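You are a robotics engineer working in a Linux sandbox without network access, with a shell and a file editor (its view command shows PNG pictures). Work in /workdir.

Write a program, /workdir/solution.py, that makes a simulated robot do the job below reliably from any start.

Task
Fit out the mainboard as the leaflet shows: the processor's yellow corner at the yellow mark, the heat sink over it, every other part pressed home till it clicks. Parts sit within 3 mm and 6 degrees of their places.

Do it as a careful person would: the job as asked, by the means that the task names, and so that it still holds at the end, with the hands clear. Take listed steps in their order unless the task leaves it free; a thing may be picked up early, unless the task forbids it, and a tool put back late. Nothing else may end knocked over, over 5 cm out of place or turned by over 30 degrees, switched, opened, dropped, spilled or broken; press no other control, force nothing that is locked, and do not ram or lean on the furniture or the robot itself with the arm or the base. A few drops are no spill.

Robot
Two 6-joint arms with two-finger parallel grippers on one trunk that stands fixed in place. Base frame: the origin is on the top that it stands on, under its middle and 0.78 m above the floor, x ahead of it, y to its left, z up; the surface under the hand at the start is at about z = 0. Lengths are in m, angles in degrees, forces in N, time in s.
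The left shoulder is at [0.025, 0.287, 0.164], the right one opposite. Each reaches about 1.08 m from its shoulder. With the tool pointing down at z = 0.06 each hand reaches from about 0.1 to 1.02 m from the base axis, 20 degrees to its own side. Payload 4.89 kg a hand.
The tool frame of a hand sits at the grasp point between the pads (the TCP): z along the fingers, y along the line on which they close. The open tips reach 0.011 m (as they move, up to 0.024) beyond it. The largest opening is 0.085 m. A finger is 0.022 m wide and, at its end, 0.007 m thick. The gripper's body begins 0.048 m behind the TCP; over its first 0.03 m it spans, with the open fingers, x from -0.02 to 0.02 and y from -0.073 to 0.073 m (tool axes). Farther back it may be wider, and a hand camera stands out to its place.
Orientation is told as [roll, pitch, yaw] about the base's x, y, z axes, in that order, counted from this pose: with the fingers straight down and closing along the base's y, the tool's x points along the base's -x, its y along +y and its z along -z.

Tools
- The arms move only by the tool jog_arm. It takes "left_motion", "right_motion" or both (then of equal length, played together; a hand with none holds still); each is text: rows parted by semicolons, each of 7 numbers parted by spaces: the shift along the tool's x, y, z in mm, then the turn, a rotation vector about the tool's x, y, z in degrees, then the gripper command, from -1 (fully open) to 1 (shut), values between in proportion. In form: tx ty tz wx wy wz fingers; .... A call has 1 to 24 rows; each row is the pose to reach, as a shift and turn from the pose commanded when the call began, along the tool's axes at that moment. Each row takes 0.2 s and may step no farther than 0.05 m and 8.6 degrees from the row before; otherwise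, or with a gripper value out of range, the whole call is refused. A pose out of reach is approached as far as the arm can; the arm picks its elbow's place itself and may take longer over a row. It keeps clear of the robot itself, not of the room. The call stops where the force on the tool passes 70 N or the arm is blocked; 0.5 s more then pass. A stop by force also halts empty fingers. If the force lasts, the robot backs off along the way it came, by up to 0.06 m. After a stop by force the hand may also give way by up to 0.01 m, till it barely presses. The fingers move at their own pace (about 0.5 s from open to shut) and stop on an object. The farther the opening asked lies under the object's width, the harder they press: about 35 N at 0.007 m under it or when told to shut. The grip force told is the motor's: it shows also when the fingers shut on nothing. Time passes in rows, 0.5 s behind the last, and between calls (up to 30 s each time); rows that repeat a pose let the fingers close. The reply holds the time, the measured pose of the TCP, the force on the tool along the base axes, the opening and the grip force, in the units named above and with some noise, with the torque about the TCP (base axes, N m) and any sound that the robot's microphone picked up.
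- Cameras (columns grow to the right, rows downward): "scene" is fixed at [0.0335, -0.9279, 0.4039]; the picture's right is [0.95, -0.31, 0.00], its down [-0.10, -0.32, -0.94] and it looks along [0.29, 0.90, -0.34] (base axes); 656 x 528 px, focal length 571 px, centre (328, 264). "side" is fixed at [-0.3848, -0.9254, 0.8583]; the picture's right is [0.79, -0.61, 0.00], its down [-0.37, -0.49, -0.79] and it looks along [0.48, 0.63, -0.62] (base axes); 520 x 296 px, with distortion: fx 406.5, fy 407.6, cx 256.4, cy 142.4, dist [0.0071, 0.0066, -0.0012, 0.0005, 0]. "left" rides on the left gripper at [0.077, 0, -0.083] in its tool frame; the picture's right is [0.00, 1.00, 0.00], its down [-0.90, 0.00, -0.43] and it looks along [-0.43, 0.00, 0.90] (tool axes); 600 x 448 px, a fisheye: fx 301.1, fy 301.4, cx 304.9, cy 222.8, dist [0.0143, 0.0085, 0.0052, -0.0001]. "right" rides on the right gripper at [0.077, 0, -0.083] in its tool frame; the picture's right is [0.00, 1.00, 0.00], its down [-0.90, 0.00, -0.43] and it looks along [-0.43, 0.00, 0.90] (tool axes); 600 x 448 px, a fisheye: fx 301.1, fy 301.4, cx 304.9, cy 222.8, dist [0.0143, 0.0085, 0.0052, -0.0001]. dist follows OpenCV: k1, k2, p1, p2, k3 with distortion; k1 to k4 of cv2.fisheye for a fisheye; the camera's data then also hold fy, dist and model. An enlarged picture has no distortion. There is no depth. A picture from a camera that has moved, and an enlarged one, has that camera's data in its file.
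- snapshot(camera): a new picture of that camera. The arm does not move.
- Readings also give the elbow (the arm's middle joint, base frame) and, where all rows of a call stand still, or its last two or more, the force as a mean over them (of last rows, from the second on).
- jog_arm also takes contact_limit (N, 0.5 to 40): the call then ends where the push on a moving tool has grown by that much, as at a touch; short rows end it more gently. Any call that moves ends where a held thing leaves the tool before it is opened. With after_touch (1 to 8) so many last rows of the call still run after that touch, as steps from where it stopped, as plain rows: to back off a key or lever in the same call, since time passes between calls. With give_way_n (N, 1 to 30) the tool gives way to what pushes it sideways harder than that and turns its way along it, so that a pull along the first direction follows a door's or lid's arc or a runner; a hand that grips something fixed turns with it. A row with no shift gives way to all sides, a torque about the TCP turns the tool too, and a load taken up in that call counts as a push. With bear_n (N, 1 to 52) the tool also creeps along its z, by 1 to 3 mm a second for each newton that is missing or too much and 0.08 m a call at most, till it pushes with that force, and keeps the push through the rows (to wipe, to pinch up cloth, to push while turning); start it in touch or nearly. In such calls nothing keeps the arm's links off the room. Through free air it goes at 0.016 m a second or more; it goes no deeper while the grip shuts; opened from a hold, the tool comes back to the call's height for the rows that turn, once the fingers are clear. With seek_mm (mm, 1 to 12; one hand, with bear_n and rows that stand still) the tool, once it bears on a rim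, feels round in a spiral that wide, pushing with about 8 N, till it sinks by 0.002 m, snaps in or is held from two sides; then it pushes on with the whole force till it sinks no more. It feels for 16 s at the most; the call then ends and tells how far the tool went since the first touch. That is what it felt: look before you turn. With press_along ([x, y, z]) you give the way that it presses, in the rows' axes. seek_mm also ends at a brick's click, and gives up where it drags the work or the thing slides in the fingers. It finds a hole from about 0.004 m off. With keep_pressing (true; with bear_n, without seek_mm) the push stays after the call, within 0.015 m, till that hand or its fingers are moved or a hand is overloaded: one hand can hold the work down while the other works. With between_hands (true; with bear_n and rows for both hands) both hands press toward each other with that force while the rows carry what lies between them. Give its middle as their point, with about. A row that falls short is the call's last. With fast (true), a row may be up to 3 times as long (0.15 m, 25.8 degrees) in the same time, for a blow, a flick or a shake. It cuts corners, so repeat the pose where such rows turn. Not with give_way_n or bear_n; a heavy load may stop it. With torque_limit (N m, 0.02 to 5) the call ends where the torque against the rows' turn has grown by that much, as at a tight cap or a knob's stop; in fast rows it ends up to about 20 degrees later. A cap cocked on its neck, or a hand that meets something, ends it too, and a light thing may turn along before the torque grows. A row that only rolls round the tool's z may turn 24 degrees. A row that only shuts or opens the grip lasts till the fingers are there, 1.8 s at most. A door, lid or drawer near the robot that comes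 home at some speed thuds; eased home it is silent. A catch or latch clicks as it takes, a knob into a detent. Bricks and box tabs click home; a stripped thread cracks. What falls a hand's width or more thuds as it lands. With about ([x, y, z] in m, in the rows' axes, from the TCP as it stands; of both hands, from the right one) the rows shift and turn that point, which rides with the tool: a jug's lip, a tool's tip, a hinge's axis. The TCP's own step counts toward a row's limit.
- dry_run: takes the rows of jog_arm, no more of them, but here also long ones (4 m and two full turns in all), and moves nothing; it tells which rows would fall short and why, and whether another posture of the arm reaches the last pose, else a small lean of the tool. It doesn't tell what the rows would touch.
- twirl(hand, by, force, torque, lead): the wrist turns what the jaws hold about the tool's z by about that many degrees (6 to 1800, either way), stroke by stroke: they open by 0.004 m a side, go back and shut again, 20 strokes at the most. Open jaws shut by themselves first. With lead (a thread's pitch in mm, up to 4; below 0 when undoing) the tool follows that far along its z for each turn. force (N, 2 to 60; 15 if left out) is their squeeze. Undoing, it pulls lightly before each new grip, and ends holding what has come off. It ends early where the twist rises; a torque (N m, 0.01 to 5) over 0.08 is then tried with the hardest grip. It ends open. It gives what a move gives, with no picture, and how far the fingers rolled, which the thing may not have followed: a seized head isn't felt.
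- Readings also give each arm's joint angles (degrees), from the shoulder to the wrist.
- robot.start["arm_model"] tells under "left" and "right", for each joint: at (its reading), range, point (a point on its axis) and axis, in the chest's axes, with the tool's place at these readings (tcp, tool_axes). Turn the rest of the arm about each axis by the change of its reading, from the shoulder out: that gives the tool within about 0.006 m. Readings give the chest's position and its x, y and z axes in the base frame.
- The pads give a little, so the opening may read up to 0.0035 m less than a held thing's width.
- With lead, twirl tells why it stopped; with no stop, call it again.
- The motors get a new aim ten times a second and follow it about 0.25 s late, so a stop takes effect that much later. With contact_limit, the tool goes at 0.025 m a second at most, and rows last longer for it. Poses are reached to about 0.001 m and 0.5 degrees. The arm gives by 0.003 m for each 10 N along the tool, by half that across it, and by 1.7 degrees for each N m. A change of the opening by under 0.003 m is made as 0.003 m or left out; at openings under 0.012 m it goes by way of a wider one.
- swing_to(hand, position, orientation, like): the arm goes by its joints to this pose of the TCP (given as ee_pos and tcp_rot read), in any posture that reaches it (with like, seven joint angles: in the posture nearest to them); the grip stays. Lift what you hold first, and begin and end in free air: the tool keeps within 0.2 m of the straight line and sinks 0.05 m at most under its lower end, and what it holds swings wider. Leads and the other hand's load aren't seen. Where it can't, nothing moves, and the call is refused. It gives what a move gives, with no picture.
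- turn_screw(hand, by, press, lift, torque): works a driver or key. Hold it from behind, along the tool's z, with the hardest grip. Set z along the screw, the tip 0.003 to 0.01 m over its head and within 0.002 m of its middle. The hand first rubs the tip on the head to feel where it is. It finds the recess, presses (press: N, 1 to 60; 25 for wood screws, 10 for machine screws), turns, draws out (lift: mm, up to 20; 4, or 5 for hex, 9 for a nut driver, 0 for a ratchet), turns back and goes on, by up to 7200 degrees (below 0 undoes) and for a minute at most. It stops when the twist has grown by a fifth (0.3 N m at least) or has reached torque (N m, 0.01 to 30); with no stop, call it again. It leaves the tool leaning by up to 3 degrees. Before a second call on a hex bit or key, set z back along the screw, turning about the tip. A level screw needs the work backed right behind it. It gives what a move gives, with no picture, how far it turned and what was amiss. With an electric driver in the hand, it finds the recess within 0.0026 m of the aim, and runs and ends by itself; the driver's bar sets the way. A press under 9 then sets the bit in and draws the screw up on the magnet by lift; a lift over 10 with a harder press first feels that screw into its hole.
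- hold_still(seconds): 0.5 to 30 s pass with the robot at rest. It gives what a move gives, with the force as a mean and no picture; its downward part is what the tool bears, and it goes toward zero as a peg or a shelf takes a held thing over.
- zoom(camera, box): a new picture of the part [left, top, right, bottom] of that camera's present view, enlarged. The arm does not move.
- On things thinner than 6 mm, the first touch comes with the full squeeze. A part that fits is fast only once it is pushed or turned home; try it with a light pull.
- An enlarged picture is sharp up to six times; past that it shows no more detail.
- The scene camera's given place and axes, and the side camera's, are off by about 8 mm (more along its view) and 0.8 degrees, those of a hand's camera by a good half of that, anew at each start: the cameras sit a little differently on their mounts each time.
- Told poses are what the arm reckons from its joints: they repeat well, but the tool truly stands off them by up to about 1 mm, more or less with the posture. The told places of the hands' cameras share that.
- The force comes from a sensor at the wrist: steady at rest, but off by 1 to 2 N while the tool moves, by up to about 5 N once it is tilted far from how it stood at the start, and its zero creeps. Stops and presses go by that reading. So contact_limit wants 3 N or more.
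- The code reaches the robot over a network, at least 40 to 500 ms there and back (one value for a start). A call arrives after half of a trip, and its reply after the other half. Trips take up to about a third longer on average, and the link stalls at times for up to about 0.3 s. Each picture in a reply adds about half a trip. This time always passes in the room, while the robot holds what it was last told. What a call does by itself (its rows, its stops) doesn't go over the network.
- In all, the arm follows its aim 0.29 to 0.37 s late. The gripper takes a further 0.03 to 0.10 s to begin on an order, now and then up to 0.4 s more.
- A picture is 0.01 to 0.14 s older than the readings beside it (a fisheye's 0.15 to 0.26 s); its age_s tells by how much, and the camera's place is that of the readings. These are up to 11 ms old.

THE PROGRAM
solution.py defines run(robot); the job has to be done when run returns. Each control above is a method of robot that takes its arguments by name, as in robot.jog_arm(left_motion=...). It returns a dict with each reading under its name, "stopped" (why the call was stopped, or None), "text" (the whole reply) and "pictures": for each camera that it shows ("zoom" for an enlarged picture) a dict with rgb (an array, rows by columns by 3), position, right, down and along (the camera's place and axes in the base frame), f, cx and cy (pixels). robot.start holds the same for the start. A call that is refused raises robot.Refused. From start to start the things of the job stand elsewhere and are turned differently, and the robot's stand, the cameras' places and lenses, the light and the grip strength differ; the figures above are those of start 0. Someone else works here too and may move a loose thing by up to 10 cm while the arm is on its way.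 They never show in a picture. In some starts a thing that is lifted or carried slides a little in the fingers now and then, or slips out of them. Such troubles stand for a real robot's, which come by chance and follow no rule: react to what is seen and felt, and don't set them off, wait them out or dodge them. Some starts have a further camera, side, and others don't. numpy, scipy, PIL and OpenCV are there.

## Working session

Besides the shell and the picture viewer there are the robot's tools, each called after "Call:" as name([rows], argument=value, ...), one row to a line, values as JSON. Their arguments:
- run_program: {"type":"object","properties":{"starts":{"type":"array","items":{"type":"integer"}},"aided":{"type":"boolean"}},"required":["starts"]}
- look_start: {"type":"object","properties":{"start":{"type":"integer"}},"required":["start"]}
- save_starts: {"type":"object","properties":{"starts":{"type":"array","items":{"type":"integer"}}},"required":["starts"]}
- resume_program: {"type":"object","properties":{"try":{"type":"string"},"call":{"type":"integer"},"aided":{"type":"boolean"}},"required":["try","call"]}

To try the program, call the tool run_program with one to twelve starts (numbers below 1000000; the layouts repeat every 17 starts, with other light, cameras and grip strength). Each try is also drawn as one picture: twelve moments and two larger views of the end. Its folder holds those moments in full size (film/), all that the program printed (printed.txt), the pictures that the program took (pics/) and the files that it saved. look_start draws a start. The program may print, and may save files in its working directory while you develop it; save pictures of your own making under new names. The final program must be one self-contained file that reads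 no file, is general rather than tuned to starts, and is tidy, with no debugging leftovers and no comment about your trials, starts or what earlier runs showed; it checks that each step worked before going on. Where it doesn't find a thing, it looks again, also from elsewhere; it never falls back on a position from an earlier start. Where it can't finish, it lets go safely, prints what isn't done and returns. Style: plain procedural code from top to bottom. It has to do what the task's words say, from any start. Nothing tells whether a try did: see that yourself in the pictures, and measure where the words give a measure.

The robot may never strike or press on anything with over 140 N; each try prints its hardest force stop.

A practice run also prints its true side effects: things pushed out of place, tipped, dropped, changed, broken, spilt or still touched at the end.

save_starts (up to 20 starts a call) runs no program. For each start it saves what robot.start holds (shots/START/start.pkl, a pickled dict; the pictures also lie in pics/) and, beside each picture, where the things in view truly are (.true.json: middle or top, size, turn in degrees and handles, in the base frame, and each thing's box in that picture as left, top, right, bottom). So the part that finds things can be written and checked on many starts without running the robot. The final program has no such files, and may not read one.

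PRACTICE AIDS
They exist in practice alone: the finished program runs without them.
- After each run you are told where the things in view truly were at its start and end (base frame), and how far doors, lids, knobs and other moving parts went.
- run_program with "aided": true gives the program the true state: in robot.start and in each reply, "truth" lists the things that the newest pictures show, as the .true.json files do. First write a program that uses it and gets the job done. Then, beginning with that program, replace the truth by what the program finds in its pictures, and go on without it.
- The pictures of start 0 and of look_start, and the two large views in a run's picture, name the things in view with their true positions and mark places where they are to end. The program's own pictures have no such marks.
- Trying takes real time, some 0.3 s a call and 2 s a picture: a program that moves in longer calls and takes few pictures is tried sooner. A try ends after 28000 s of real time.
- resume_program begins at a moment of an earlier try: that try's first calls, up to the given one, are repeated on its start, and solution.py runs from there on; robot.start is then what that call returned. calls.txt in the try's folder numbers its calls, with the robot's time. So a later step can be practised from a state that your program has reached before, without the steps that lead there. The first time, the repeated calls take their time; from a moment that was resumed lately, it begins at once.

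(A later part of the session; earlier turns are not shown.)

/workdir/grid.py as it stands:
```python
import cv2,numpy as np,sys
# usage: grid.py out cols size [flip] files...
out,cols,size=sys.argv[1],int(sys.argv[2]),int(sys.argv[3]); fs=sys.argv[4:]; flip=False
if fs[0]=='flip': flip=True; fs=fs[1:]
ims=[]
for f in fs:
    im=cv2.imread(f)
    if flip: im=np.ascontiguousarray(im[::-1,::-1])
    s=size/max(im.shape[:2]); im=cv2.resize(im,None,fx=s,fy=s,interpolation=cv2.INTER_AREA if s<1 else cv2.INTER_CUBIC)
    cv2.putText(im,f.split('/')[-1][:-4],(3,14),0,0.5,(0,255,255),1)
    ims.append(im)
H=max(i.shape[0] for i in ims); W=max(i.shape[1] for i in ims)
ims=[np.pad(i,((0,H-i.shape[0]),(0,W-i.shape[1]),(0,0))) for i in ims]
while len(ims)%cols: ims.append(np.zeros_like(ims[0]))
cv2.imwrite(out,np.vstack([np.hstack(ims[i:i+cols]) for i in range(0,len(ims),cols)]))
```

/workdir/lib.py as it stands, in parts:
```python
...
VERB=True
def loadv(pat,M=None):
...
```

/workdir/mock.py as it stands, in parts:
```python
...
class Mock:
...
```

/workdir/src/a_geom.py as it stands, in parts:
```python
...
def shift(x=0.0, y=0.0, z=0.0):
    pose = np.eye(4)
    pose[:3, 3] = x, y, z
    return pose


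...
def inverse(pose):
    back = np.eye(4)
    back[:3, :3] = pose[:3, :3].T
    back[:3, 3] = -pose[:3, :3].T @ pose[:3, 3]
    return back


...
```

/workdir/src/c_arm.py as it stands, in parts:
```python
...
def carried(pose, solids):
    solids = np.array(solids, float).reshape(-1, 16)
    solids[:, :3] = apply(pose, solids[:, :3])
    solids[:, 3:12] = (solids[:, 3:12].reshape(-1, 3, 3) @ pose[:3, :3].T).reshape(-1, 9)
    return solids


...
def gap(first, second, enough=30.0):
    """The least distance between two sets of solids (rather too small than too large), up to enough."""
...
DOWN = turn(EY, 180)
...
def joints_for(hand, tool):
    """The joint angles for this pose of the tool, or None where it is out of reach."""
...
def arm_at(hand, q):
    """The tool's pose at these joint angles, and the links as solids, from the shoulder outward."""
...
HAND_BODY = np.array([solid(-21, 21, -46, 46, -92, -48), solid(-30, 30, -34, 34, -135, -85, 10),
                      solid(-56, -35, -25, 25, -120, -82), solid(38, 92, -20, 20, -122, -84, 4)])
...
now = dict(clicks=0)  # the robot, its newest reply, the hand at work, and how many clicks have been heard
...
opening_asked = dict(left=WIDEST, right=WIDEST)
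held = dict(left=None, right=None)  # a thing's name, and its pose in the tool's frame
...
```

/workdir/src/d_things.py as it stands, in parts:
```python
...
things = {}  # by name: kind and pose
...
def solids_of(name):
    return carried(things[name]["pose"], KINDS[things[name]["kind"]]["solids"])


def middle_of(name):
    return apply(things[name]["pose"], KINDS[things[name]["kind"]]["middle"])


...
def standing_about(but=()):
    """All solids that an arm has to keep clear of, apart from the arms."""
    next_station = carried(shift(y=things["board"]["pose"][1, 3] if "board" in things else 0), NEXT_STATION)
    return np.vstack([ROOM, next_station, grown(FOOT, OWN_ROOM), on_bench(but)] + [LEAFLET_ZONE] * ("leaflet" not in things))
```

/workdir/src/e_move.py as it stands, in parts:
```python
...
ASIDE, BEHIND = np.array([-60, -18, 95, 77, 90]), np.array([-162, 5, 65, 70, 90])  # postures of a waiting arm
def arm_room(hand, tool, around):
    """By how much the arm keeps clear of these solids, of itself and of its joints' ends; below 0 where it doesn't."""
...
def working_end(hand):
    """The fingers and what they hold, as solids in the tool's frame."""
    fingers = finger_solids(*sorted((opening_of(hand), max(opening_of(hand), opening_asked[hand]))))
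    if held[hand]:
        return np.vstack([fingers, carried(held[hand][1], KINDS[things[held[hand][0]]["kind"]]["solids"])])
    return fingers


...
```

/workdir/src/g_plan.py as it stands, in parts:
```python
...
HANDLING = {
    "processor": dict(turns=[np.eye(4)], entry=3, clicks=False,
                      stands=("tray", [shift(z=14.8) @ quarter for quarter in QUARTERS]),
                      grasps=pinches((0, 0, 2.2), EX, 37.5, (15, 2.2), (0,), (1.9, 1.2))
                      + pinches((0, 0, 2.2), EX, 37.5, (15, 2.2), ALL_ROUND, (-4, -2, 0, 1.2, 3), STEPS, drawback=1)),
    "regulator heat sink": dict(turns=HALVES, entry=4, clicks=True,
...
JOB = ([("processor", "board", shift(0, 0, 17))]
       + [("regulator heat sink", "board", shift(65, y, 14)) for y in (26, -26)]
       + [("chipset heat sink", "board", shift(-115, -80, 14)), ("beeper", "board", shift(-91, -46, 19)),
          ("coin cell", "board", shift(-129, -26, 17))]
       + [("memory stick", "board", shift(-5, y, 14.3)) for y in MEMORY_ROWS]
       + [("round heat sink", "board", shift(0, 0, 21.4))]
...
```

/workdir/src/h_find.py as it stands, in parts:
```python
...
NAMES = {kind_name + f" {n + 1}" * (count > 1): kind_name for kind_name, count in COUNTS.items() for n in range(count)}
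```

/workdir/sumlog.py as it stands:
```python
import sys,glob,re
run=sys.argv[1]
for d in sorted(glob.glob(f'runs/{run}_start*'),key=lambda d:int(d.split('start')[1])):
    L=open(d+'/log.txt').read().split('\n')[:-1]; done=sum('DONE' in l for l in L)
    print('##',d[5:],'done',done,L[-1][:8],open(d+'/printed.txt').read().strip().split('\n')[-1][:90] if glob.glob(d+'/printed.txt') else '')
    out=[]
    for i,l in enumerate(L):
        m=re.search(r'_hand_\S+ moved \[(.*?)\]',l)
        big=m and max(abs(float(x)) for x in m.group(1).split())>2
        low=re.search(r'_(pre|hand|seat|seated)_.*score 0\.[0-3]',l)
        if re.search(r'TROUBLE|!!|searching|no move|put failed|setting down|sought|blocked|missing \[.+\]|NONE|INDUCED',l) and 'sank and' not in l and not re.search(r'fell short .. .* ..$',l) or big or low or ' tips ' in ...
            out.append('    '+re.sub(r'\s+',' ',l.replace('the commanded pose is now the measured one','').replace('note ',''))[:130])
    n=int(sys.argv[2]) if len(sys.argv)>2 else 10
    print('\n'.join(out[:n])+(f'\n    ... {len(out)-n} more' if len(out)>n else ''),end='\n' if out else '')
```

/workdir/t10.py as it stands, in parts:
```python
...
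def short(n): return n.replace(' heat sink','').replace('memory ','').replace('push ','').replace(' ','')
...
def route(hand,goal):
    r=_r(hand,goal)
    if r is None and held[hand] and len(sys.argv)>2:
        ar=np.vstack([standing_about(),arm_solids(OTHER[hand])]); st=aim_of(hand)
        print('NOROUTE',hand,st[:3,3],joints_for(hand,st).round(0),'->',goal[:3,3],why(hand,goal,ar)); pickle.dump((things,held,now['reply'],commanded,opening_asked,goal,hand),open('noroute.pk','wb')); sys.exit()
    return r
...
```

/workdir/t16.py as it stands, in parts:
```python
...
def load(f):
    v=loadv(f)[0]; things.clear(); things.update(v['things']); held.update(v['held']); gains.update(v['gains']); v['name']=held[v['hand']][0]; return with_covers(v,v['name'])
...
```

```bash
cd /workdir; awk '/DONE fan/{c++} c>=1' runs/025_start26/log.txt | cut -c1-200 | head -110
```

```text
[1736] note DONE fan
[1752] 160_close_yellowcard 2 [0.88, 0.88, 0.88] at [309.  383.7  10.6] up [ 0.11 -0.99  0.01] x [-0.03  0.    1.  ]
[1752] == PLAN yellow card left (1, 60, 0) cost 4.90 to board [-135.   72.   14.    0.    0.    0.] cpu 246
[1757] 161_pre_yellowcard moved [ 0.5 -0.1 -0.1  0.  -0.  -0.2] score 0.60
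[1762] down [269.3 335.6  27.1] F [ 0.8 -3.3  0.7] w 12.0  
[1764] shut [269.2 335.6  27. ] F [ 0.9 -3.4  0.5] w 2.1  
[1767] lifted [269.4 335.5  51.8] F [ 0.7 -2.9 -1.1] w 2.1  
[1773] !! jog left stopped in row 21 (left hand): the force on the tool passed its limit at 75 N (the readings are from after the stop); the commanded pose is now the measured one [] [260. 179. 204.] 
[1773] note put failed stopped in row 21 (left hand): the force on the tool passed its limit at 75 N (the readings are from after the stop); the commanded pose is now the measured one
[1775] !! jog left stopped in row 3 (left hand): the force on the tool passed its limit at 79 N (the readings are from after the stop); the commanded pose is now the measured one [] [250. 173. 198.] [
[1775] note put failed stopped in row 3 (left hand): the force on the tool passed its limit at 79 N (the readings are from after the stop); the commanded pose is now the measured one
[1775] note setting down None [590.38 411.29  11.72]
[1778] !! jog left stopped in row 4 (left hand): the force on the tool passed its limit at 81 N (the readings are from after the stop); the commanded pose is now the measured one [] [264. 204. 196.] [
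[1778] note setting down None [640.38 361.29  11.72]
[1780] !! jog left stopped in row 4 (left hand): the force on the tool passed its limit at 81 N (the readings are from after the stop); the commanded pose is now the measured one [] [285. 228. 193.] [
[1780] note setting down None [565.38 336.29  11.72]
[1783] !! jog left stopped in row 4 (left hand): the force on the tool passed its limit at 85 N (the readings are from after the stop); the commanded pose is now the measured one [] [314. 256. 182.] [
[1786] open [314.8 255.5 177.7] F [ 0.4 -1.6  1.7] w 12.0  
[1788] note TROUBLE yellow card stopped in row 3 (left hand): the force on the tool passed its limit at 79 N (the readings are from after the stop); the commanded pose is now the measured one
[1796] find yellow card [0.29, 0.28, 0.28]
[1796] 163_close_yellowcard 2 [0.29, 0.28, 0.28] at [325.4 240.9 115.9] up [-0.4  -0.52  0.75] x [ 0.89 -0.02  0.46]
[1796] note searching yellow card 0
[1818] find yellow card [0.3, 0.27, 0.27]
[1818] note searching yellow card 1
[1835] find yellow card [0.28, 0.24, 0.24]
[1835] note searching yellow card 2
[1932] find yellow card [0.2, 0.19, 0.19]
[1932] note searching yellow card 3
[2041] 190_close_yellowcard 22 [0.74, 0.45, 0.23] at [317.4 277.2  15.5] up [-0.95 -0.31  0.02] x [-0.03  0.13  0.99]
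[2056] 191_close_yellowcard 2 [0.79, 0.74, 0.62] at [317.  276.9  15.2] up [-0.95 -0.31  0.01] x [-0.03  0.15  0.99]
[2056] == PLAN yellow card right (1, 70, 0) cost 4.87 to board [-135.   72.   14.    0.    0.    0.] cpu 289
[2075] 192_pre_yellowcard moved [-0.1  0.1 -0.  -0.1 -0.2  0.3] score 0.51
[2075] note TROUBLE yellow card not where it was
[2099] 193_close_yellowcard 2 [0.81, 0.81, 0.8] at [316.8 277.   16.5] up [-0.95 -0.31 -0.  ] x [-0.05  0.14  0.99]
[2099] == PLAN yellow card right (1, 70, 0) cost 4.87 to board [-135.   72.   14.    0.    0.    0.] cpu 292
[2120] 194_pre_yellowcard moved [-0.8 -0.  -0.4 -0.2  0.1  0.4] score 0.64
[2120] note TROUBLE yellow card not where it was
[2144] 195_close_yellowcard 2 [0.82, 0.81, 0.63] at [317.3 276.8  16.2] up [-0.95 -0.31  0.01] x [-0.04  0.14  0.99]
[2144] == PLAN yellow card left (1, 110, 0) cost 4.90 to None [568. 310.  12.   3. -90.  -3.] cpu 298
[2154] 196_pre_yellowcard moved [-0.5  0.3 -0.1 -0.1 -0.1 -0.2] score 0.59
[2154] note TROUBLE yellow card not where it was
[2164] 197_close_yellowcard 2 [0.82, 0.81, 0.59] at [317.3 276.9  15.7] up [-0.95 -0.31  0.  ] x [-0.04  0.15  0.99]
[2164] == PLAN yellow card right (1, 90, 0) cost 4.59 to None [568. 310.  12.   3. -90.  -3.] cpu 308
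[2194] 198_pre_yellowcard moved [-0.5 -0.1 -0.1 -0.1 -0.1  0.1] score 0.57
[2194] note TROUBLE yellow card not where it was
[2218] 199_close_yellowcard 2 [0.84, 0.84, 0.6] at [317.  277.1  15.8] up [-0.95 -0.31  0.  ] x [-0.04  0.15  0.99]
[2218] == PLAN yellow card right (1, 90, 1) cost 4.59 to None [568. 310.  12.   3. -90.  -3.] cpu 311
[2242] 200_pre_yellowcard moved [-0.5  0.4 -0.   0.1  0.   0.3] score 0.71
[2248] down [270.3 312.   28.9] F [ 0.9  0.  -1. ] w 16.3  
[2249] shut [270.2 312.1  29.1] F [ 0.9 -0.4 -0.8] w 2.1  
[2252] lifted [270.6 311.9  53.7] F [ 0.9 -0.1 -2.6] w 2.1  
[2257] note slid [-0.3  0.  -0.1 -0.   1.2  0.7] 0.36 1312
[2257] 202_hand_yellowcard moved [-1.2 -0.6  0.4 -0.1 -0.6 -1.1] score 0.54
[2263] touch [501.3 363.3  29.3] F [-0.7  0.7 -0.4] w 3.2 touch [ 1.1 -0.3  1.1 -0.4 -0.3  0.6]
[2265] open [502.7 363.7  29.1] F [ 0.8 -0.5 -0.9] w 12.7  
[2273] !! jog right fell short [] [ 365. -597.  389.] []
[2288] 203_close_yellowcard 2 [0.72, 0.72, 0.67] at [534.1 318.9   9.6] up [-1.    0.04  0.  ] x [ 0.   -0.01  1.  ]
[2288] == PLAN yellow card left (1, 70, 0) cost 4.76 to board [-135.   72.   14.    0.    0.    0.] cpu 315
[2293] 204_pre_yellowcard moved [-0.2  0.1 -0.1 -0.1 -0.1  0. ] score 0.52
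[2293] note TROUBLE yellow card not where it was
[2304] 205_close_yellowcard 2 [0.85, 0.85, 0.83] at [533.9 318.7   8.6] up [-1.    0.05 -0.  ] x [-0. -0.  1.]
[2304] == PLAN yellow card left (1, 70, 0) cost 4.87 to board [-135.   72.   14.    0.    0.    0.] cpu 317
[2311] 206_pre_yellowcard moved [ 0.1  0.2  0.  -0.1  0.   0.3] score 0.57
[2311] note TROUBLE yellow card not where it was
[2322] 207_close_yellowcard 2 [0.82, 0.81, 0.81] at [533.6 318.6  10. ] up [-1.    0.05  0.  ] x [0.   0.02 1.  ]
[2322] == PLAN yellow card right (1, 70, 0) cost 4.87 to board [-135.   72.   14.    0.    0.    0.] cpu 319
[2342] 208_pre_yellowcard moved [-0.6  0.3 -0.3  0.1  0.   0.5] score 0.57
[2342] note TROUBLE yellow card not where it was
[2369] 209_close_yellowcard 2 [0.77, 0.75, 0.75] at [533.9 318.5   8.6] up [-1.    0.05  0.  ] x [ 0. -0.  1.]
[2369] == PLAN yellow card right (1, 60, 0) cost 4.90 to board [-135.   72.   14.    0.    0.    0.] cpu 321
[2392] 210_pre_yellowcard moved [ 0.1  0.4  0.1 -0.2 -0.   0.3] score 0.57
[2392] note TROUBLE yellow card not where it was
[2417] 211_close_yellowcard 2 [0.79, 0.76, 0.76] at [534.3 318.8   8.6] up [-1.    0.05 -0.  ] x [-0. -0.  1.]
[2417] == PLAN yellow card right (1, 70, 0) cost 4.87 to board [-135.   72.   14.    0.    0.    0.] cpu 323
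[2438] 212_pre_yellowcard moved [-0.5 -0.4 -0.2 -0.1 -0.   0.4] score 0.51
[2438] note TROUBLE yellow card not where it was
[2464] 213_close_yellowcard 2 [0.79, 0.75, 0.75] at [533.9 318.6   8.6] up [-1.    0.05  0.  ] x [ 0. -0.  1.]
[2464] == PLAN yellow card right (1, 60, 1) cost 4.90 to board [-135.   72.   14.    0.    0.    0.] cpu 326
[2488] 214_pre_yellowcard moved [-0.3  0.6 -0.  -0.1 -0.   0.4] score 0.61
[2493] down [492.1 365.   26.7] F [-1.   1.1  1.3] w 16.0  
[2495] shut [492.  365.1  26.8] F [-0.8  0.8  1.5] w 2.1  
[2498] lifted [492.4 365.2  51.5] F [-1.   0.8 -0.6] w 2.5  
[2503] 216_seat_board moved [ 0.1 -0.  -0.1  0.   0.   0. ] score 0.53
[2528] note slid [-0.4 -0.   0.2  0.1  0.3  0. ] 0.3 592
[2528] 217_hand_yellowcard moved [-0.3  0.   0.2  0.  -0.4 -0.1] score 0.30
[2535] note put failed stopped in row 3 (right hand): the force on the tool changed by as much as was asked; the commanded pose now lies on the row's line, as far along as the tool got
[2537] 218_seat_board moved [ 0.   0.2 -0.   0.  -0.   0. ] score 0.53
[2555] note slid [ 2.1 -0.1  0.9  0.6  6.9 -0.4] 0.36 592
[2555] 219_hand_yellowcard moved [ 4.4  0.7 -3.2  0.9 -7.  -0.5] score 0.37
[2566] touch [272.3 126.6  96. ] F [ 5.9 -3.1 -2.6] w 2.1 touch [-0.7  0.2  5.6 -0.3  0.2  0.1]
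[2567] open [272.3 126.4  96.2] F [ 5.8 -2.9 -2.3] w 12.0  
[2578] 220_seated_yellowcard moved [-0.5 -0.6  1.6 -0.2 -0.4  0.3] score 0.60
[2578] note offset [-0.91 -0.42  7.25 -0.46 -0.19  0.43]
[2584] tips [259.7  71.7  95.7] F [ 1.3 -0.3 -0.4] w 24.9  
[2586] shut [259.7  72.1  97.7] F [1.2 0.5 3.8] w 3.2  
[2588] press [261.3  74.   92.8] F [ 2.7  5.9 31.7] w 3.2  
[2592] press [260.9  73.1  91.6] F [ 6.8 13.6 42.1] w 3.2 heard: snap  
[2594] !! jog right None ['heard: pop'] [261.  73.  92.] []
[2596] !! jog right fell short [] [256.  66. 117.] []
[2604] 221_seated_yellowcard moved [ 1.4  0.7 -5.4 -0.6  0.1 -0.3] score 0.59
[2604] note offset [ 0.39 -0.08  1.99 -1.08 -0.1   0.11]
[2604] note DONE yellow card
[2619] find blue card [0.0, 0.0, 0.0]
[2619] 222_close_bluecard 2 [0.0, 0.0, 0.0] at [383.9 398.6  12.4] up [-0.26  0.97 -0.01] x [-0.01  0.01  1.  ]
[2628] 223_close_holder 2 [0.81, 0.81, 0.81] at [400.7 332.5   8.2] up [-0. -0.  1.] x [0.96 0.27 0.  ]
[2637] find blue card [0.0, 0.0, 0.0]
[2637] 224_close_bluecard 2 [0.0, 0.0, 0.0] at [383.4 399.4  12.4] up [-0.26  0.96 -0.01] x [-0.01  0.01  1.  ]
[2637] note searching blue card 0
[2655] find blue card [0.0, 0.0, 0.0]
[2655] note searching blue card 1
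```

```bash
cd /workdir; ls runs/025_start26/ | head -5; ls runs/025_start26/film; grep -n -E "^\s*[0-9]+.*17(6[5-9]|7[0-9]|8[0-9])\.[0-9]" runs/025_start26/calls.txt | cut -c1-260 | head -20; python3 sumlog.py 025 14
```

```text
001_sur.pkl
002_sur.pkl
003_sur.pkl
004_sur.pkl
005_sur.pkl
00_0s.png
01_49s.png
02_135s.png
03_234s.png
04_454s.png
05_707s.png
06_967s.png
07_1191s.png
08_1638s.png
09_2015s.png
10_2619s.png
11_2877s.png
947:947 1767.2 s jog_arm
948:948 1768.1 s dry_run
949:949 1773.2 s jog_arm
950:950 1773.8 s dry_run
951:951 1775.3 s jog_arm
952:952 1776.2 s dry_run
953:953 1777.8 s jog_arm
954:954 1778.6 s dry_run
955:955 1780.3 s jog_arm
956:956 1781.1 s dry_run
957:957 1782.8 s jog_arm
958:958 1784.4 s jog_arm
959:959 1785.9 s jog_arm
960:960 1787.9 s jog_arm
961:961 1788.5 s dry_run
## 025_start16 done 9 [1305] = Not done: memory stick, round heat sink, push pin, push pin, push pin, push pin, fan, yell
    [464] 059_hand_chipset moved [ 0. 0.1 -3.1 1.1 0. -0.1] score 0.68 TRUE- [-0.4 0.4 0.6] tilt 1 before TRUE- [-0.4 0.5 -2.5] tilt 1
    [493] no move beeper
    [549] 065_seat_tray moved [ 0.1 -0.1 -0. -0. -0. 0. ] score 0.34
    [549] 066_hand_pin1 moved [-0.3 0.7 -0.9 -6.1 -3.1 -0.3] score 0.58 TRUE- [-1.5 0.5 0.8] tilt 5 before TRUE- [-1.7 1.2 -0. ] tilt 
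    [590] TROUBLE beeper no way there
    [913] sought [387.8 -88.2 67.8] F [9.4 3.7 8.3] w 5.7 [-1.6 -0.3 6.6 0. -1.4 0.8]
    [914] put failed doesn't go in
    [939] sought [386.8 -87. 67.8] F [ 4.7 0.7 10.9] w 6.1 [-2.1 0. 6.7 -1. -0.9 2.5]
    [940] put failed doesn't go in
    [940] setting down rack [292.08 254.32 8.2 ]
    [949] TROUBLE memory stick 2 doesn't go in
    [1035] 109_seat_board moved [-0.1 -0.3 -0. -0. 0. 0. ] score 0.25
    [1142] !! jog right stopped in row 1 (right hand): the held thing left the tool; [] [239. 271. 45.] []
    [1207] !! jog left stopped in row 1 (left hand): the held thing left the tool; [] [342. 252. 42.] []
    ... 6 more
## 025_start24 done 18 [1528] n All parts are fitted.
    [442] 054_seat_tray moved [ 0.5 0.3 0.1 -0. 0. -0.1] score 0.33
    [606] 078_seat_rack moved [-0.3 -0.1 -0. 0. -0. -0. ] score 0.39
    [1004] TROUBLE push pin 3 no way there
    [1143] TROUBLE push pin 3 no way there
    [1393] tips [259.9 71.9 90.8] F [-0.5 0.4 -0.2] w 24.7 
    [1412] no move blue card
    [1446] 176_hand_bluecard moved [ 0.2 -0.1 -2.3 -0. -1.1 -0. ] score 0.49
    [1496] 181_hand_bluecard moved [-1.8 1. -2.5 1.5 0.9 -0.4] score 0.44
    [1516] tips [300.6 47. 95. ] F [-0.2 0.3 0.4] w 25.2 
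## 025_start26 done 17 [2866] f Not done: blue card
    [739] TROUBLE coin cell fell short
    [864] 082_hand_stick1 moved [-0.3 -0. -3.5 0. 0.4 -0.1] score 0.55 TRUE- [-1. 0.2 -1. ] tilt 0 before TRUE- [-1.3 0.2 -4.5] tilt 0
    [1295] TROUBLE push pin 2 no way there
    [1418] TROUBLE push pin 2 no way there
    [1773] !! jog left stopped in row 21 (left hand): the force on the tool passed its limit at 75 N (the readings are from after the 
    [1773] put failed stopped in row 21 (left hand): the force on the tool passed its limit at 75 N (the readings are from after the s
    [1775] !! jog left stopped in row 3 (left hand): the force on the tool passed its limit at 79 N (the readings are from after the s
    [1775] put failed stopped in row 3 (left hand): the force on the tool passed its limit at 79 N (the readings are from after the st
    [1775] setting down None [590.38 411.29 11.72]
    [1778] !! jog left stopped in row 4 (left hand): the force on the tool passed its limit at 81 N (the readings are from after the s
    [1778] setting down None [640.38 361.29 11.72]
    [1780] !! jog left stopped in row 4 (left hand): the force on the tool passed its limit at 81 N (the readings are from after the s
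    [1780] setting down None [565.38 336.29 11.72]
    [1783] !! jog left stopped in row 4 (left hand): the force on the tool passed its limit at 85 N (the readings are from after the s
    ... 23 more
## 025_start29 done 18 [1429] n All parts are fitted.
    [418] 052_seat_board moved [ 0.1 0.2 -0. -0. 0. -0. ] score 0.37
    [444] no move beeper
    [672] 086_hand_stick2 moved [ 1.3 0. -3.2 0. -8.2 0. ] score 0.65 TRUE- [-0.2 0.6 0.7] tilt 8 before TRUE- [ 1. 0.6 -2.5] tilt 8
    [921] no move push pin 2
    [1101] searching push pin 4 0
    [1117] searching push pin 4 1
    [1291] 165_seat_board moved [ 0.6 0.1 -0.1 0. -0. 0.1] score 0.34
    [1305] 166_hand_yellowcard moved [-1.6 0.3 -2.7 0.4 -0.5 -0.3] score 0.57
    [1326] tips [210.7 72.8 91. ] F [ 0.3 0.1 -0.6] w 25.3 
    [1374] 173_seat_board moved [-0.4 0.2 0. -0. 0. -0. ] score 0.37
    [1417] tips [249.6 47.8 92.8] F [-1.8 -0.6 1.3] w 25.3 
```

View /workdir/runs/025_start26/film.png

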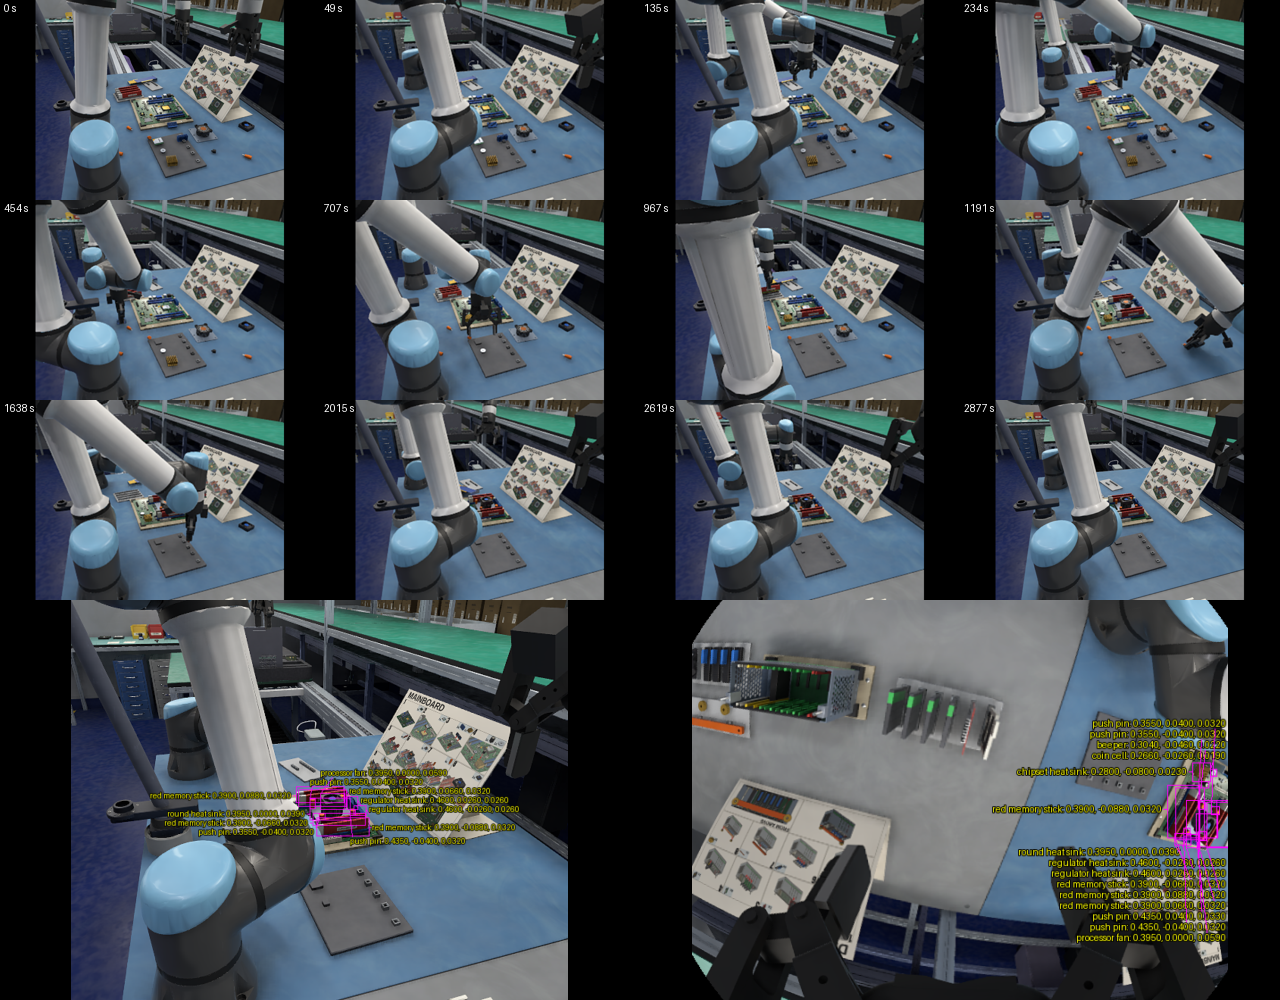

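```bash
cd /workdir; sed -n 60,100p lib.py; cat > q11.py <<'EOF'
exec(open('lib.py').read()); exec(open('mock.py').read()); VERB=False
v=loadv('runs/025_start26/162_ref.pkl')[0]; things.update(v['things']); held.update(v['held'])
st=pickle.load(open('shots/9/start.pkl','rb')); m=Mock(st); now.update(robot=m,reply=m.r,hand='left',grip=2)
def place(h,T,w):
    m.r[h+'_ee_pos']=T[:3,3]/1000; m.r[h+'_tcp_rot']=Rotation.from_matrix((T@DOWN)[:3,:3]).as_euler('xyz',degrees=True); m.r[h+'_joint angles']=np.insert(joints_for(h,T),2,0); m.r[h+'_width']=w/1000
place('left',shift(z=25)@v['tool'],2); opening_asked['left']=0
place('right',arm_at('right',[*ASIDE,0])[0],85)
goal=shift(z=23.7)@things['board']['pose']@JOB[-2][2]@inverse(held['left'][1])
rows=route('left',goal)
for i,T in enumerate(rows):
    q=joints_for('left',T); L=arm_at('left',q)[1]
    print(i+1,T[:3,3].round(0),T[:3,2],q.round(0),'wrist',L[-1][:3].round(0),'room %.0f'%arm_room('left',T,standing_about()),'card-links %.0f'%gap(carried(T,working_end('left')),L[:6],99),'body-links',[round(gap(carried(T,HAND_BODY),L[k:k+1],99)) for k in range(6)])
print({n:middle_of(n).round(0) for n in ('leaflet','holder','blue card')})
EOF
python3 q11.py
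```

```text
def whynot(name):
    T=things[name]['pose']; k=things[name]['kind']; turns=np.array(HANDLING[k]['turns'])
    if HANDLING[k]['turns'] is SPINS: turns=turn(EZ,heading(T[2,:3]))@turns
    print(name,middle_of(name).round(0),'up',T[2,:3],'z',T[:3,2],'lowest %.1f'%apply(T,KINDS[k]['shape']['corners'])[:,2].min(),{n:round(float(g),1) for n in things if n!=name and (g:=gap(solids_of(name),solids_of(n),25))<25})
    for h in HANDS:
        ar=all_round(h,[name]); best=[]; known={}
        for g in HANDLING[k]['grasps']:
            if gap(carried(g["pose"], finger_solids(g["width"] + 2, g["width"] + 6)), KINDS[k]['solids'], 1) < 0.9: continue
            for n,t in enumerate(turns):
                if lean_costs((T@t)[None],g,62,0)[0]<9 and abs((T@t@g['pose'])[2,1])<.5:
                    tool=T@t@g['pose']; key=(n,g['way'])
                    if key not in known: known[key]=min(arm_room(h,p,ar) for p in (tool,tool@shift(z=-45)))
                    best.append((min(known[key]/3,gap(carried(tool,finger_solids(g['width'],g['width']+4)),ar,4)-.5),round(known[key]),g['way'],n))
        best.sort(key=lambda b:-b[0]); print('   ',h,[(round(float(b[0]),1),*b[1:]) for b in best[:3]],'ways ok',sorted({b[2][1] for b in best if b[0]>0}))
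1 [269. 336.  67.] [-0.02  0.49 -0.87] [ 17. -15. 150. 125. 118. 116.] wrist [274. 227. 258.] room 7 card-links 99 body-links [99, 99, 99, 66, 50, 53]
2 [269. 336.  96.] [-0.02  0.49 -0.87] [ 17. -20. 147. 117. 118. 116.] wrist [274. 227. 287.] room 13 card-links 99 body-links [99, 99, 99, 66, 50, 53]
3 [269. 336. 125.] [-0.02  0.49 -0.87] [ 17. -24. 144. 110. 118. 116.] wrist [274. 227. 316.] room 18 card-links 99 body-links [99, 99, 99, 67, 50, 53]
4 [269. 336. 155.] [-0.02  0.49 -0.87] [ 17. -27. 141. 104. 118. 116.] wrist [274. 227. 345.] room 18 card-links 99 body-links [99, 99, 99, 66, 50, 53]
5 [269. 336. 184.] [-0.02  0.49 -0.87] [ 17. -29. 137.  98. 118. 116.] wrist [274. 227. 375.] room 18 card-links 99 body-links [99, 99, 99, 66, 50, 53]
6 [269. 327. 190.] [-0.06  0.48 -0.88] [ 17. -27. 135.  95. 116. 112.] wrist [283. 222. 383.] room 18 card-links 99 body-links [99, 99, 99, 67, 51, 53]
7 [269. 316. 190.] [-0.11  0.45 -0.88] [ 17. -25. 133.  93. 114. 107.] wrist [294. 217. 384.] room 18 card-links 99 body-links [99, 99, 99, 68, 53, 53]
8 [269. 306. 190.] [-0.16  0.43 -0.89] [ 18. -23. 131.  90. 111. 101.] wrist [305. 211. 385.] room 18 card-links 99 body-links [99, 99, 99, 68, 55, 53]
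9 [270. 295. 190.] [-0.21  0.41 -0.89] [ 18. -20. 129.  88. 109.  96.] wrist [316. 205. 385.] room 18 card-links 99 body-links [99, 99, 99, 67, 58, 53]
10 [270. 284. 190.] [-0.26  0.38 -0.88] [ 18. -18. 127.  86. 106.  90.] wrist [328. 199. 384.] room 18 card-links 99 body-links [99, 99, 99, 69, 61, 53]
11 [270. 272. 190.] [-0.32  0.36 -0.88] [ 18. -16. 125.  84. 104.  85.] wrist [339. 193. 383.] room 18 card-links 99 body-links [99, 99, 99, 73, 64, 53]
12 [270. 261. 190.] [-0.37  0.33 -0.87] [ 18. -13. 123.  82. 102.  79.] wrist [351. 188. 380.] room 18 card-links 99 body-links [99, 99, 99, 77, 68, 53]
13 [270. 249. 190.] [-0.42  0.31 -0.85] [ 18. -11. 121.  80.  99.  73.] wrist [363. 182. 377.] room 18 card-links 99 body-links [99, 99, 99, 81, 70, 53]
14 [270. 238. 190.] [-0.48  0.28 -0.83] [ 19.  -8. 119.  78.  97.  67.] wrist [375. 176. 373.] room 18 card-links 99 body-links [99, 99, 99, 86, 67, 53]
15 [270. 226. 190.] [-0.53  0.25 -0.81] [ 19.  -6. 117.  76.  94.  61.] wrist [386. 170. 368.] room 18 card-links 99 body-links [99, 99, 99, 92, 65, 53]
16 [270. 214. 190.] [-0.58  0.23 -0.78] [ 19.  -3. 116.  74.  92.  55.] wrist [397. 164. 362.] room 18 card-links 99 body-links [99, 99, 99, 98, 65, 53]
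17 [270. 202. 190.] [-0.63  0.2  -0.75] [ 19.  -1. 114.  72.  89.  49.] wrist [408. 159. 355.] room 18 card-links 99 body-links [99, 99, 99, 99, 64, 53]
18 [271. 190. 190.] [-0.67  0.17 -0.72] [ 19.   1. 112.  70.  86.  43.] wrist [419. 153. 348.] room 18 card-links 99 body-links [99, 99, 99, 99, 65, 53]
19 [271. 177. 190.] [-0.72  0.14 -0.68] [ 19.   4. 111.  68.  84.  36.] wrist [429. 147. 340.] room 18 card-links 99 body-links [99, 99, 99, 99, 65, 53]
20 [271. 164. 190.] [-0.76  0.1  -0.64] [ 19.   6. 109.  65.  81.  30.] wrist [438. 142. 330.] room 18 card-links 99 body-links [99, 99, 99, 99, 66, 53]
21 [271. 151. 190.] [-0.8   0.07 -0.59] [ 19.   9. 107.  63.  78.  23.] wrist [447. 136. 321.] room 18 card-links 99 body-links [99, 99, 99, 99, 70, 53]
22 [271. 138. 190.] [-0.84  0.03 -0.55] [ 20.  11. 106.  61.  76.  17.] wrist [455. 131. 310.] room 18 card-links 99 body-links [99, 99, 99, 99, 71, 53]
23 [271. 126. 188.] [-0.87 -0.   -0.5 ] [ 20.  13. 105.  60.  73.  10.] wrist [461. 126. 297.] room 18 card-links 99 body-links [99, 99, 99, 99, 72, 53]
24 [271. 126. 159.] [-0.87 -0.   -0.5 ] [ 20.  15. 107.  64.  73.  10.] wrist [461. 126. 268.] room 18 card-links 99 body-links [99, 99, 99, 99, 72, 53]
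25 [271. 126. 129.] [-0.87 -0.   -0.5 ] [ 20.  18. 109.  68.  73.  10.] wrist [461. 126. 239.] room 18 card-links 99 body-links [99, 99, 99, 99, 72, 53]
26 [271. 126. 114.] [-0.87 -0.   -0.5 ] [ 20.  19. 110.  70.  73.  10.] wrist [461. 126. 224.] room 18 card-links 99 body-links [99, 99, 99, 99, 72, 53]
{'leaflet': array([684.,  40., 142.]), 'holder': array([401., 332.,   8.]), 'blue card': array([384., 399.,  12.])}
```

```bash
cd /workdir; ls runs/025_start26/ | grep -E "^(16[0-4]|190|19[12]|222).*jpg"; python3 grid.py v/t.png 4 450 runs/025_start26/16[013]*.jpg runs/025_start26/19[12]*.jpg runs/025_start26/222*.jpg; tail -12 runs/025_start26/log.txt | cut -c1-150
```

```text
160_close_yellowcarda.jpg
160_close_yellowcardb.jpg
161_pre_yellowcarda.jpg
163_close_yellowcarda.jpg
163_close_yellowcardb.jpg
164_changeb.jpg
190_close_yellowcarda.jpg
190_close_yellowcardb.jpg
190_close_yellowcardc.jpg
190_close_yellowcardd.jpg
190_close_yellowcarde.jpg
190_close_yellowcardf.jpg
191_close_yellowcarda.jpg
191_close_yellowcardb.jpg
192_pre_yellowcarda.jpg
222_close_bluecarda.jpg
222_close_bluecardb.jpg
[2619] 222_close_bluecard 2 [0.0, 0.0, 0.0] at [383.9 398.6  12.4] up [-0.26  0.97 -0.01] x [-0.01  0.01  1.  ]
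[2628] 223_close_holder 2 [0.81, 0.81, 0.81] at [400.7 332.5   8.2] up [-0. -0.  1.] x [0.96 0.27 0.  ]
[2637] find blue card [0.0, 0.0, 0.0]
[2637] 224_close_bluecard 2 [0.0, 0.0, 0.0] at [383.4 399.4  12.4] up [-0.26  0.96 -0.01] x [-0.01  0.01  1.  ]
[2637] note searching blue card 0
[2655] find blue card [0.0, 0.0, 0.0]
[2655] note searching blue card 1
[2669] find blue card [0.0, 0.0, 0.0]
[2669] note searching blue card 2
[2761] find blue card [0.0, 0.0, 0.0]
[2761] note searching blue card 3
[2866] find blue card [0.0, 0.0, 0.0]
```

View /workdir/v/t.png

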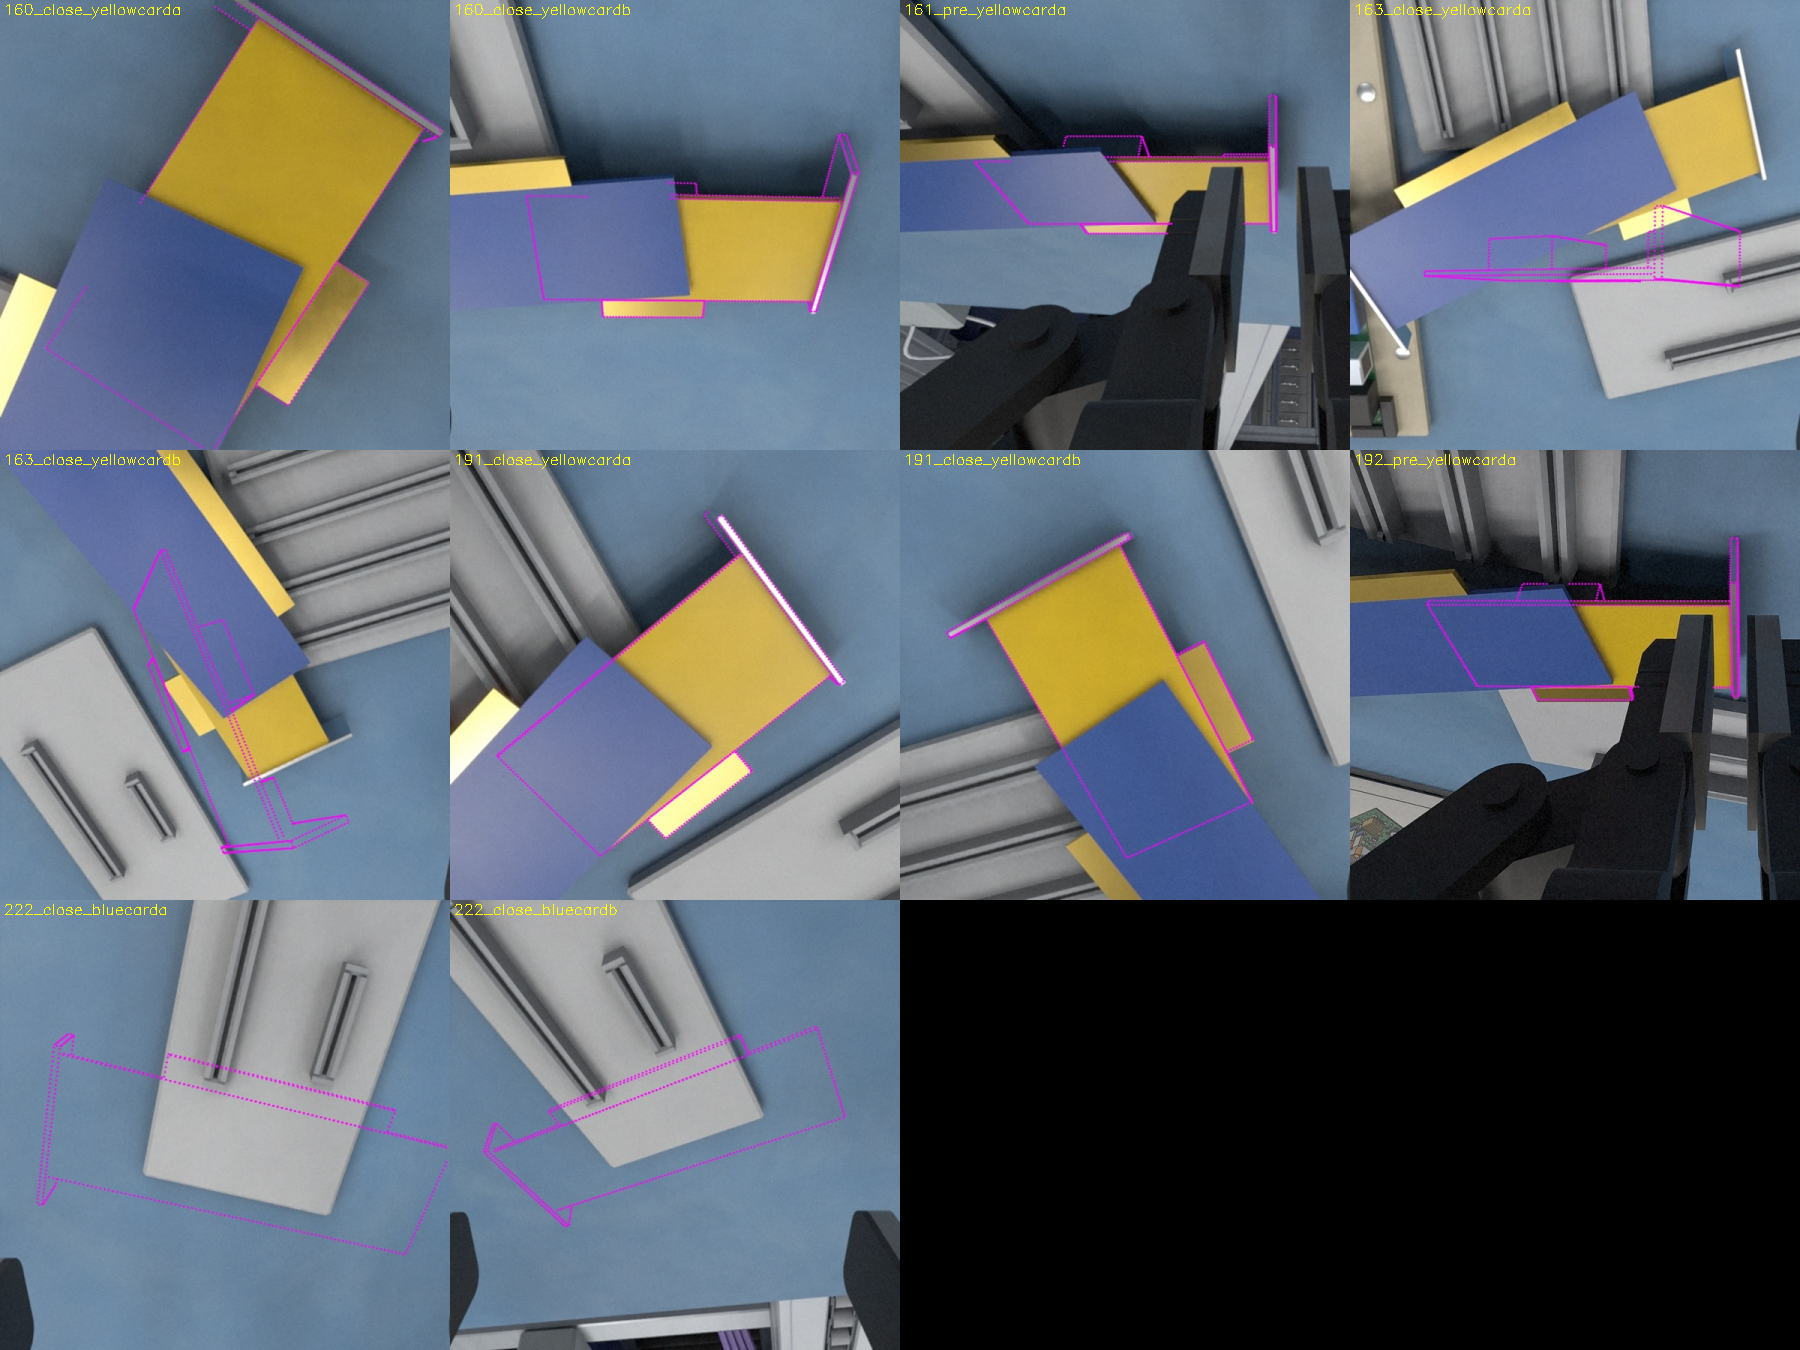

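```bash
cd /workdir; python3 grid.py v/t.png 4 450 runs/025_start26/202*.jpg runs/025_start26/203*.jpg runs/025_start26/214*.jpg runs/025_start26/217*.jpg runs/025_start26/219*.jpg runs/025_start26/220*a.jpg; cat > q12.py <<'EOF'
exec(open('lib.py').read()); VERB=False
src={s:f'runs/013_start{s}/things.pk' for s in range(12)}
src.update({12:'runs/024_start12/state00.pk',13:'runs/024_start13/state00.pk',14:'runs/024_start14/state00.pk',15:'runs/024_start15/state00.pk',16:'runs/025_start16/state00.pk',26:'runs/025_start26/state00.pk'})
for s,f in src.items():
    d=pickle.load(open(f,'rb')); d=d.get('things',d); things.clear(); things.update(d)
    L=[n for n in things if NAMES[n] in HANDLING]
    print(s,[(short(a),short(b),round(float(g),1),round(float(middle_of(a)[2]-middle_of(b)[2]),1)) for i,a in enumerate(L) for b in L[:i] if (g:=gap(solids_of(a),solids_of(b),3))<2])
EOF
python3 q12.py
```

```text
0 []
1 []
2 [('pin4', 'round', -0.1, -11.3)]
3 []
4 []
5 []
6 []
7 []
8 []
9 [('yellowcard', 'bluecard', -4.1, -3.7)]
10 []
11 [('stick4', 'yellowcard', 0.1, 13.5)]
12 []
13 []
14 []
15 []
16 []
26 [('yellowcard', 'bluecard', -3.7, -3.8)]
```

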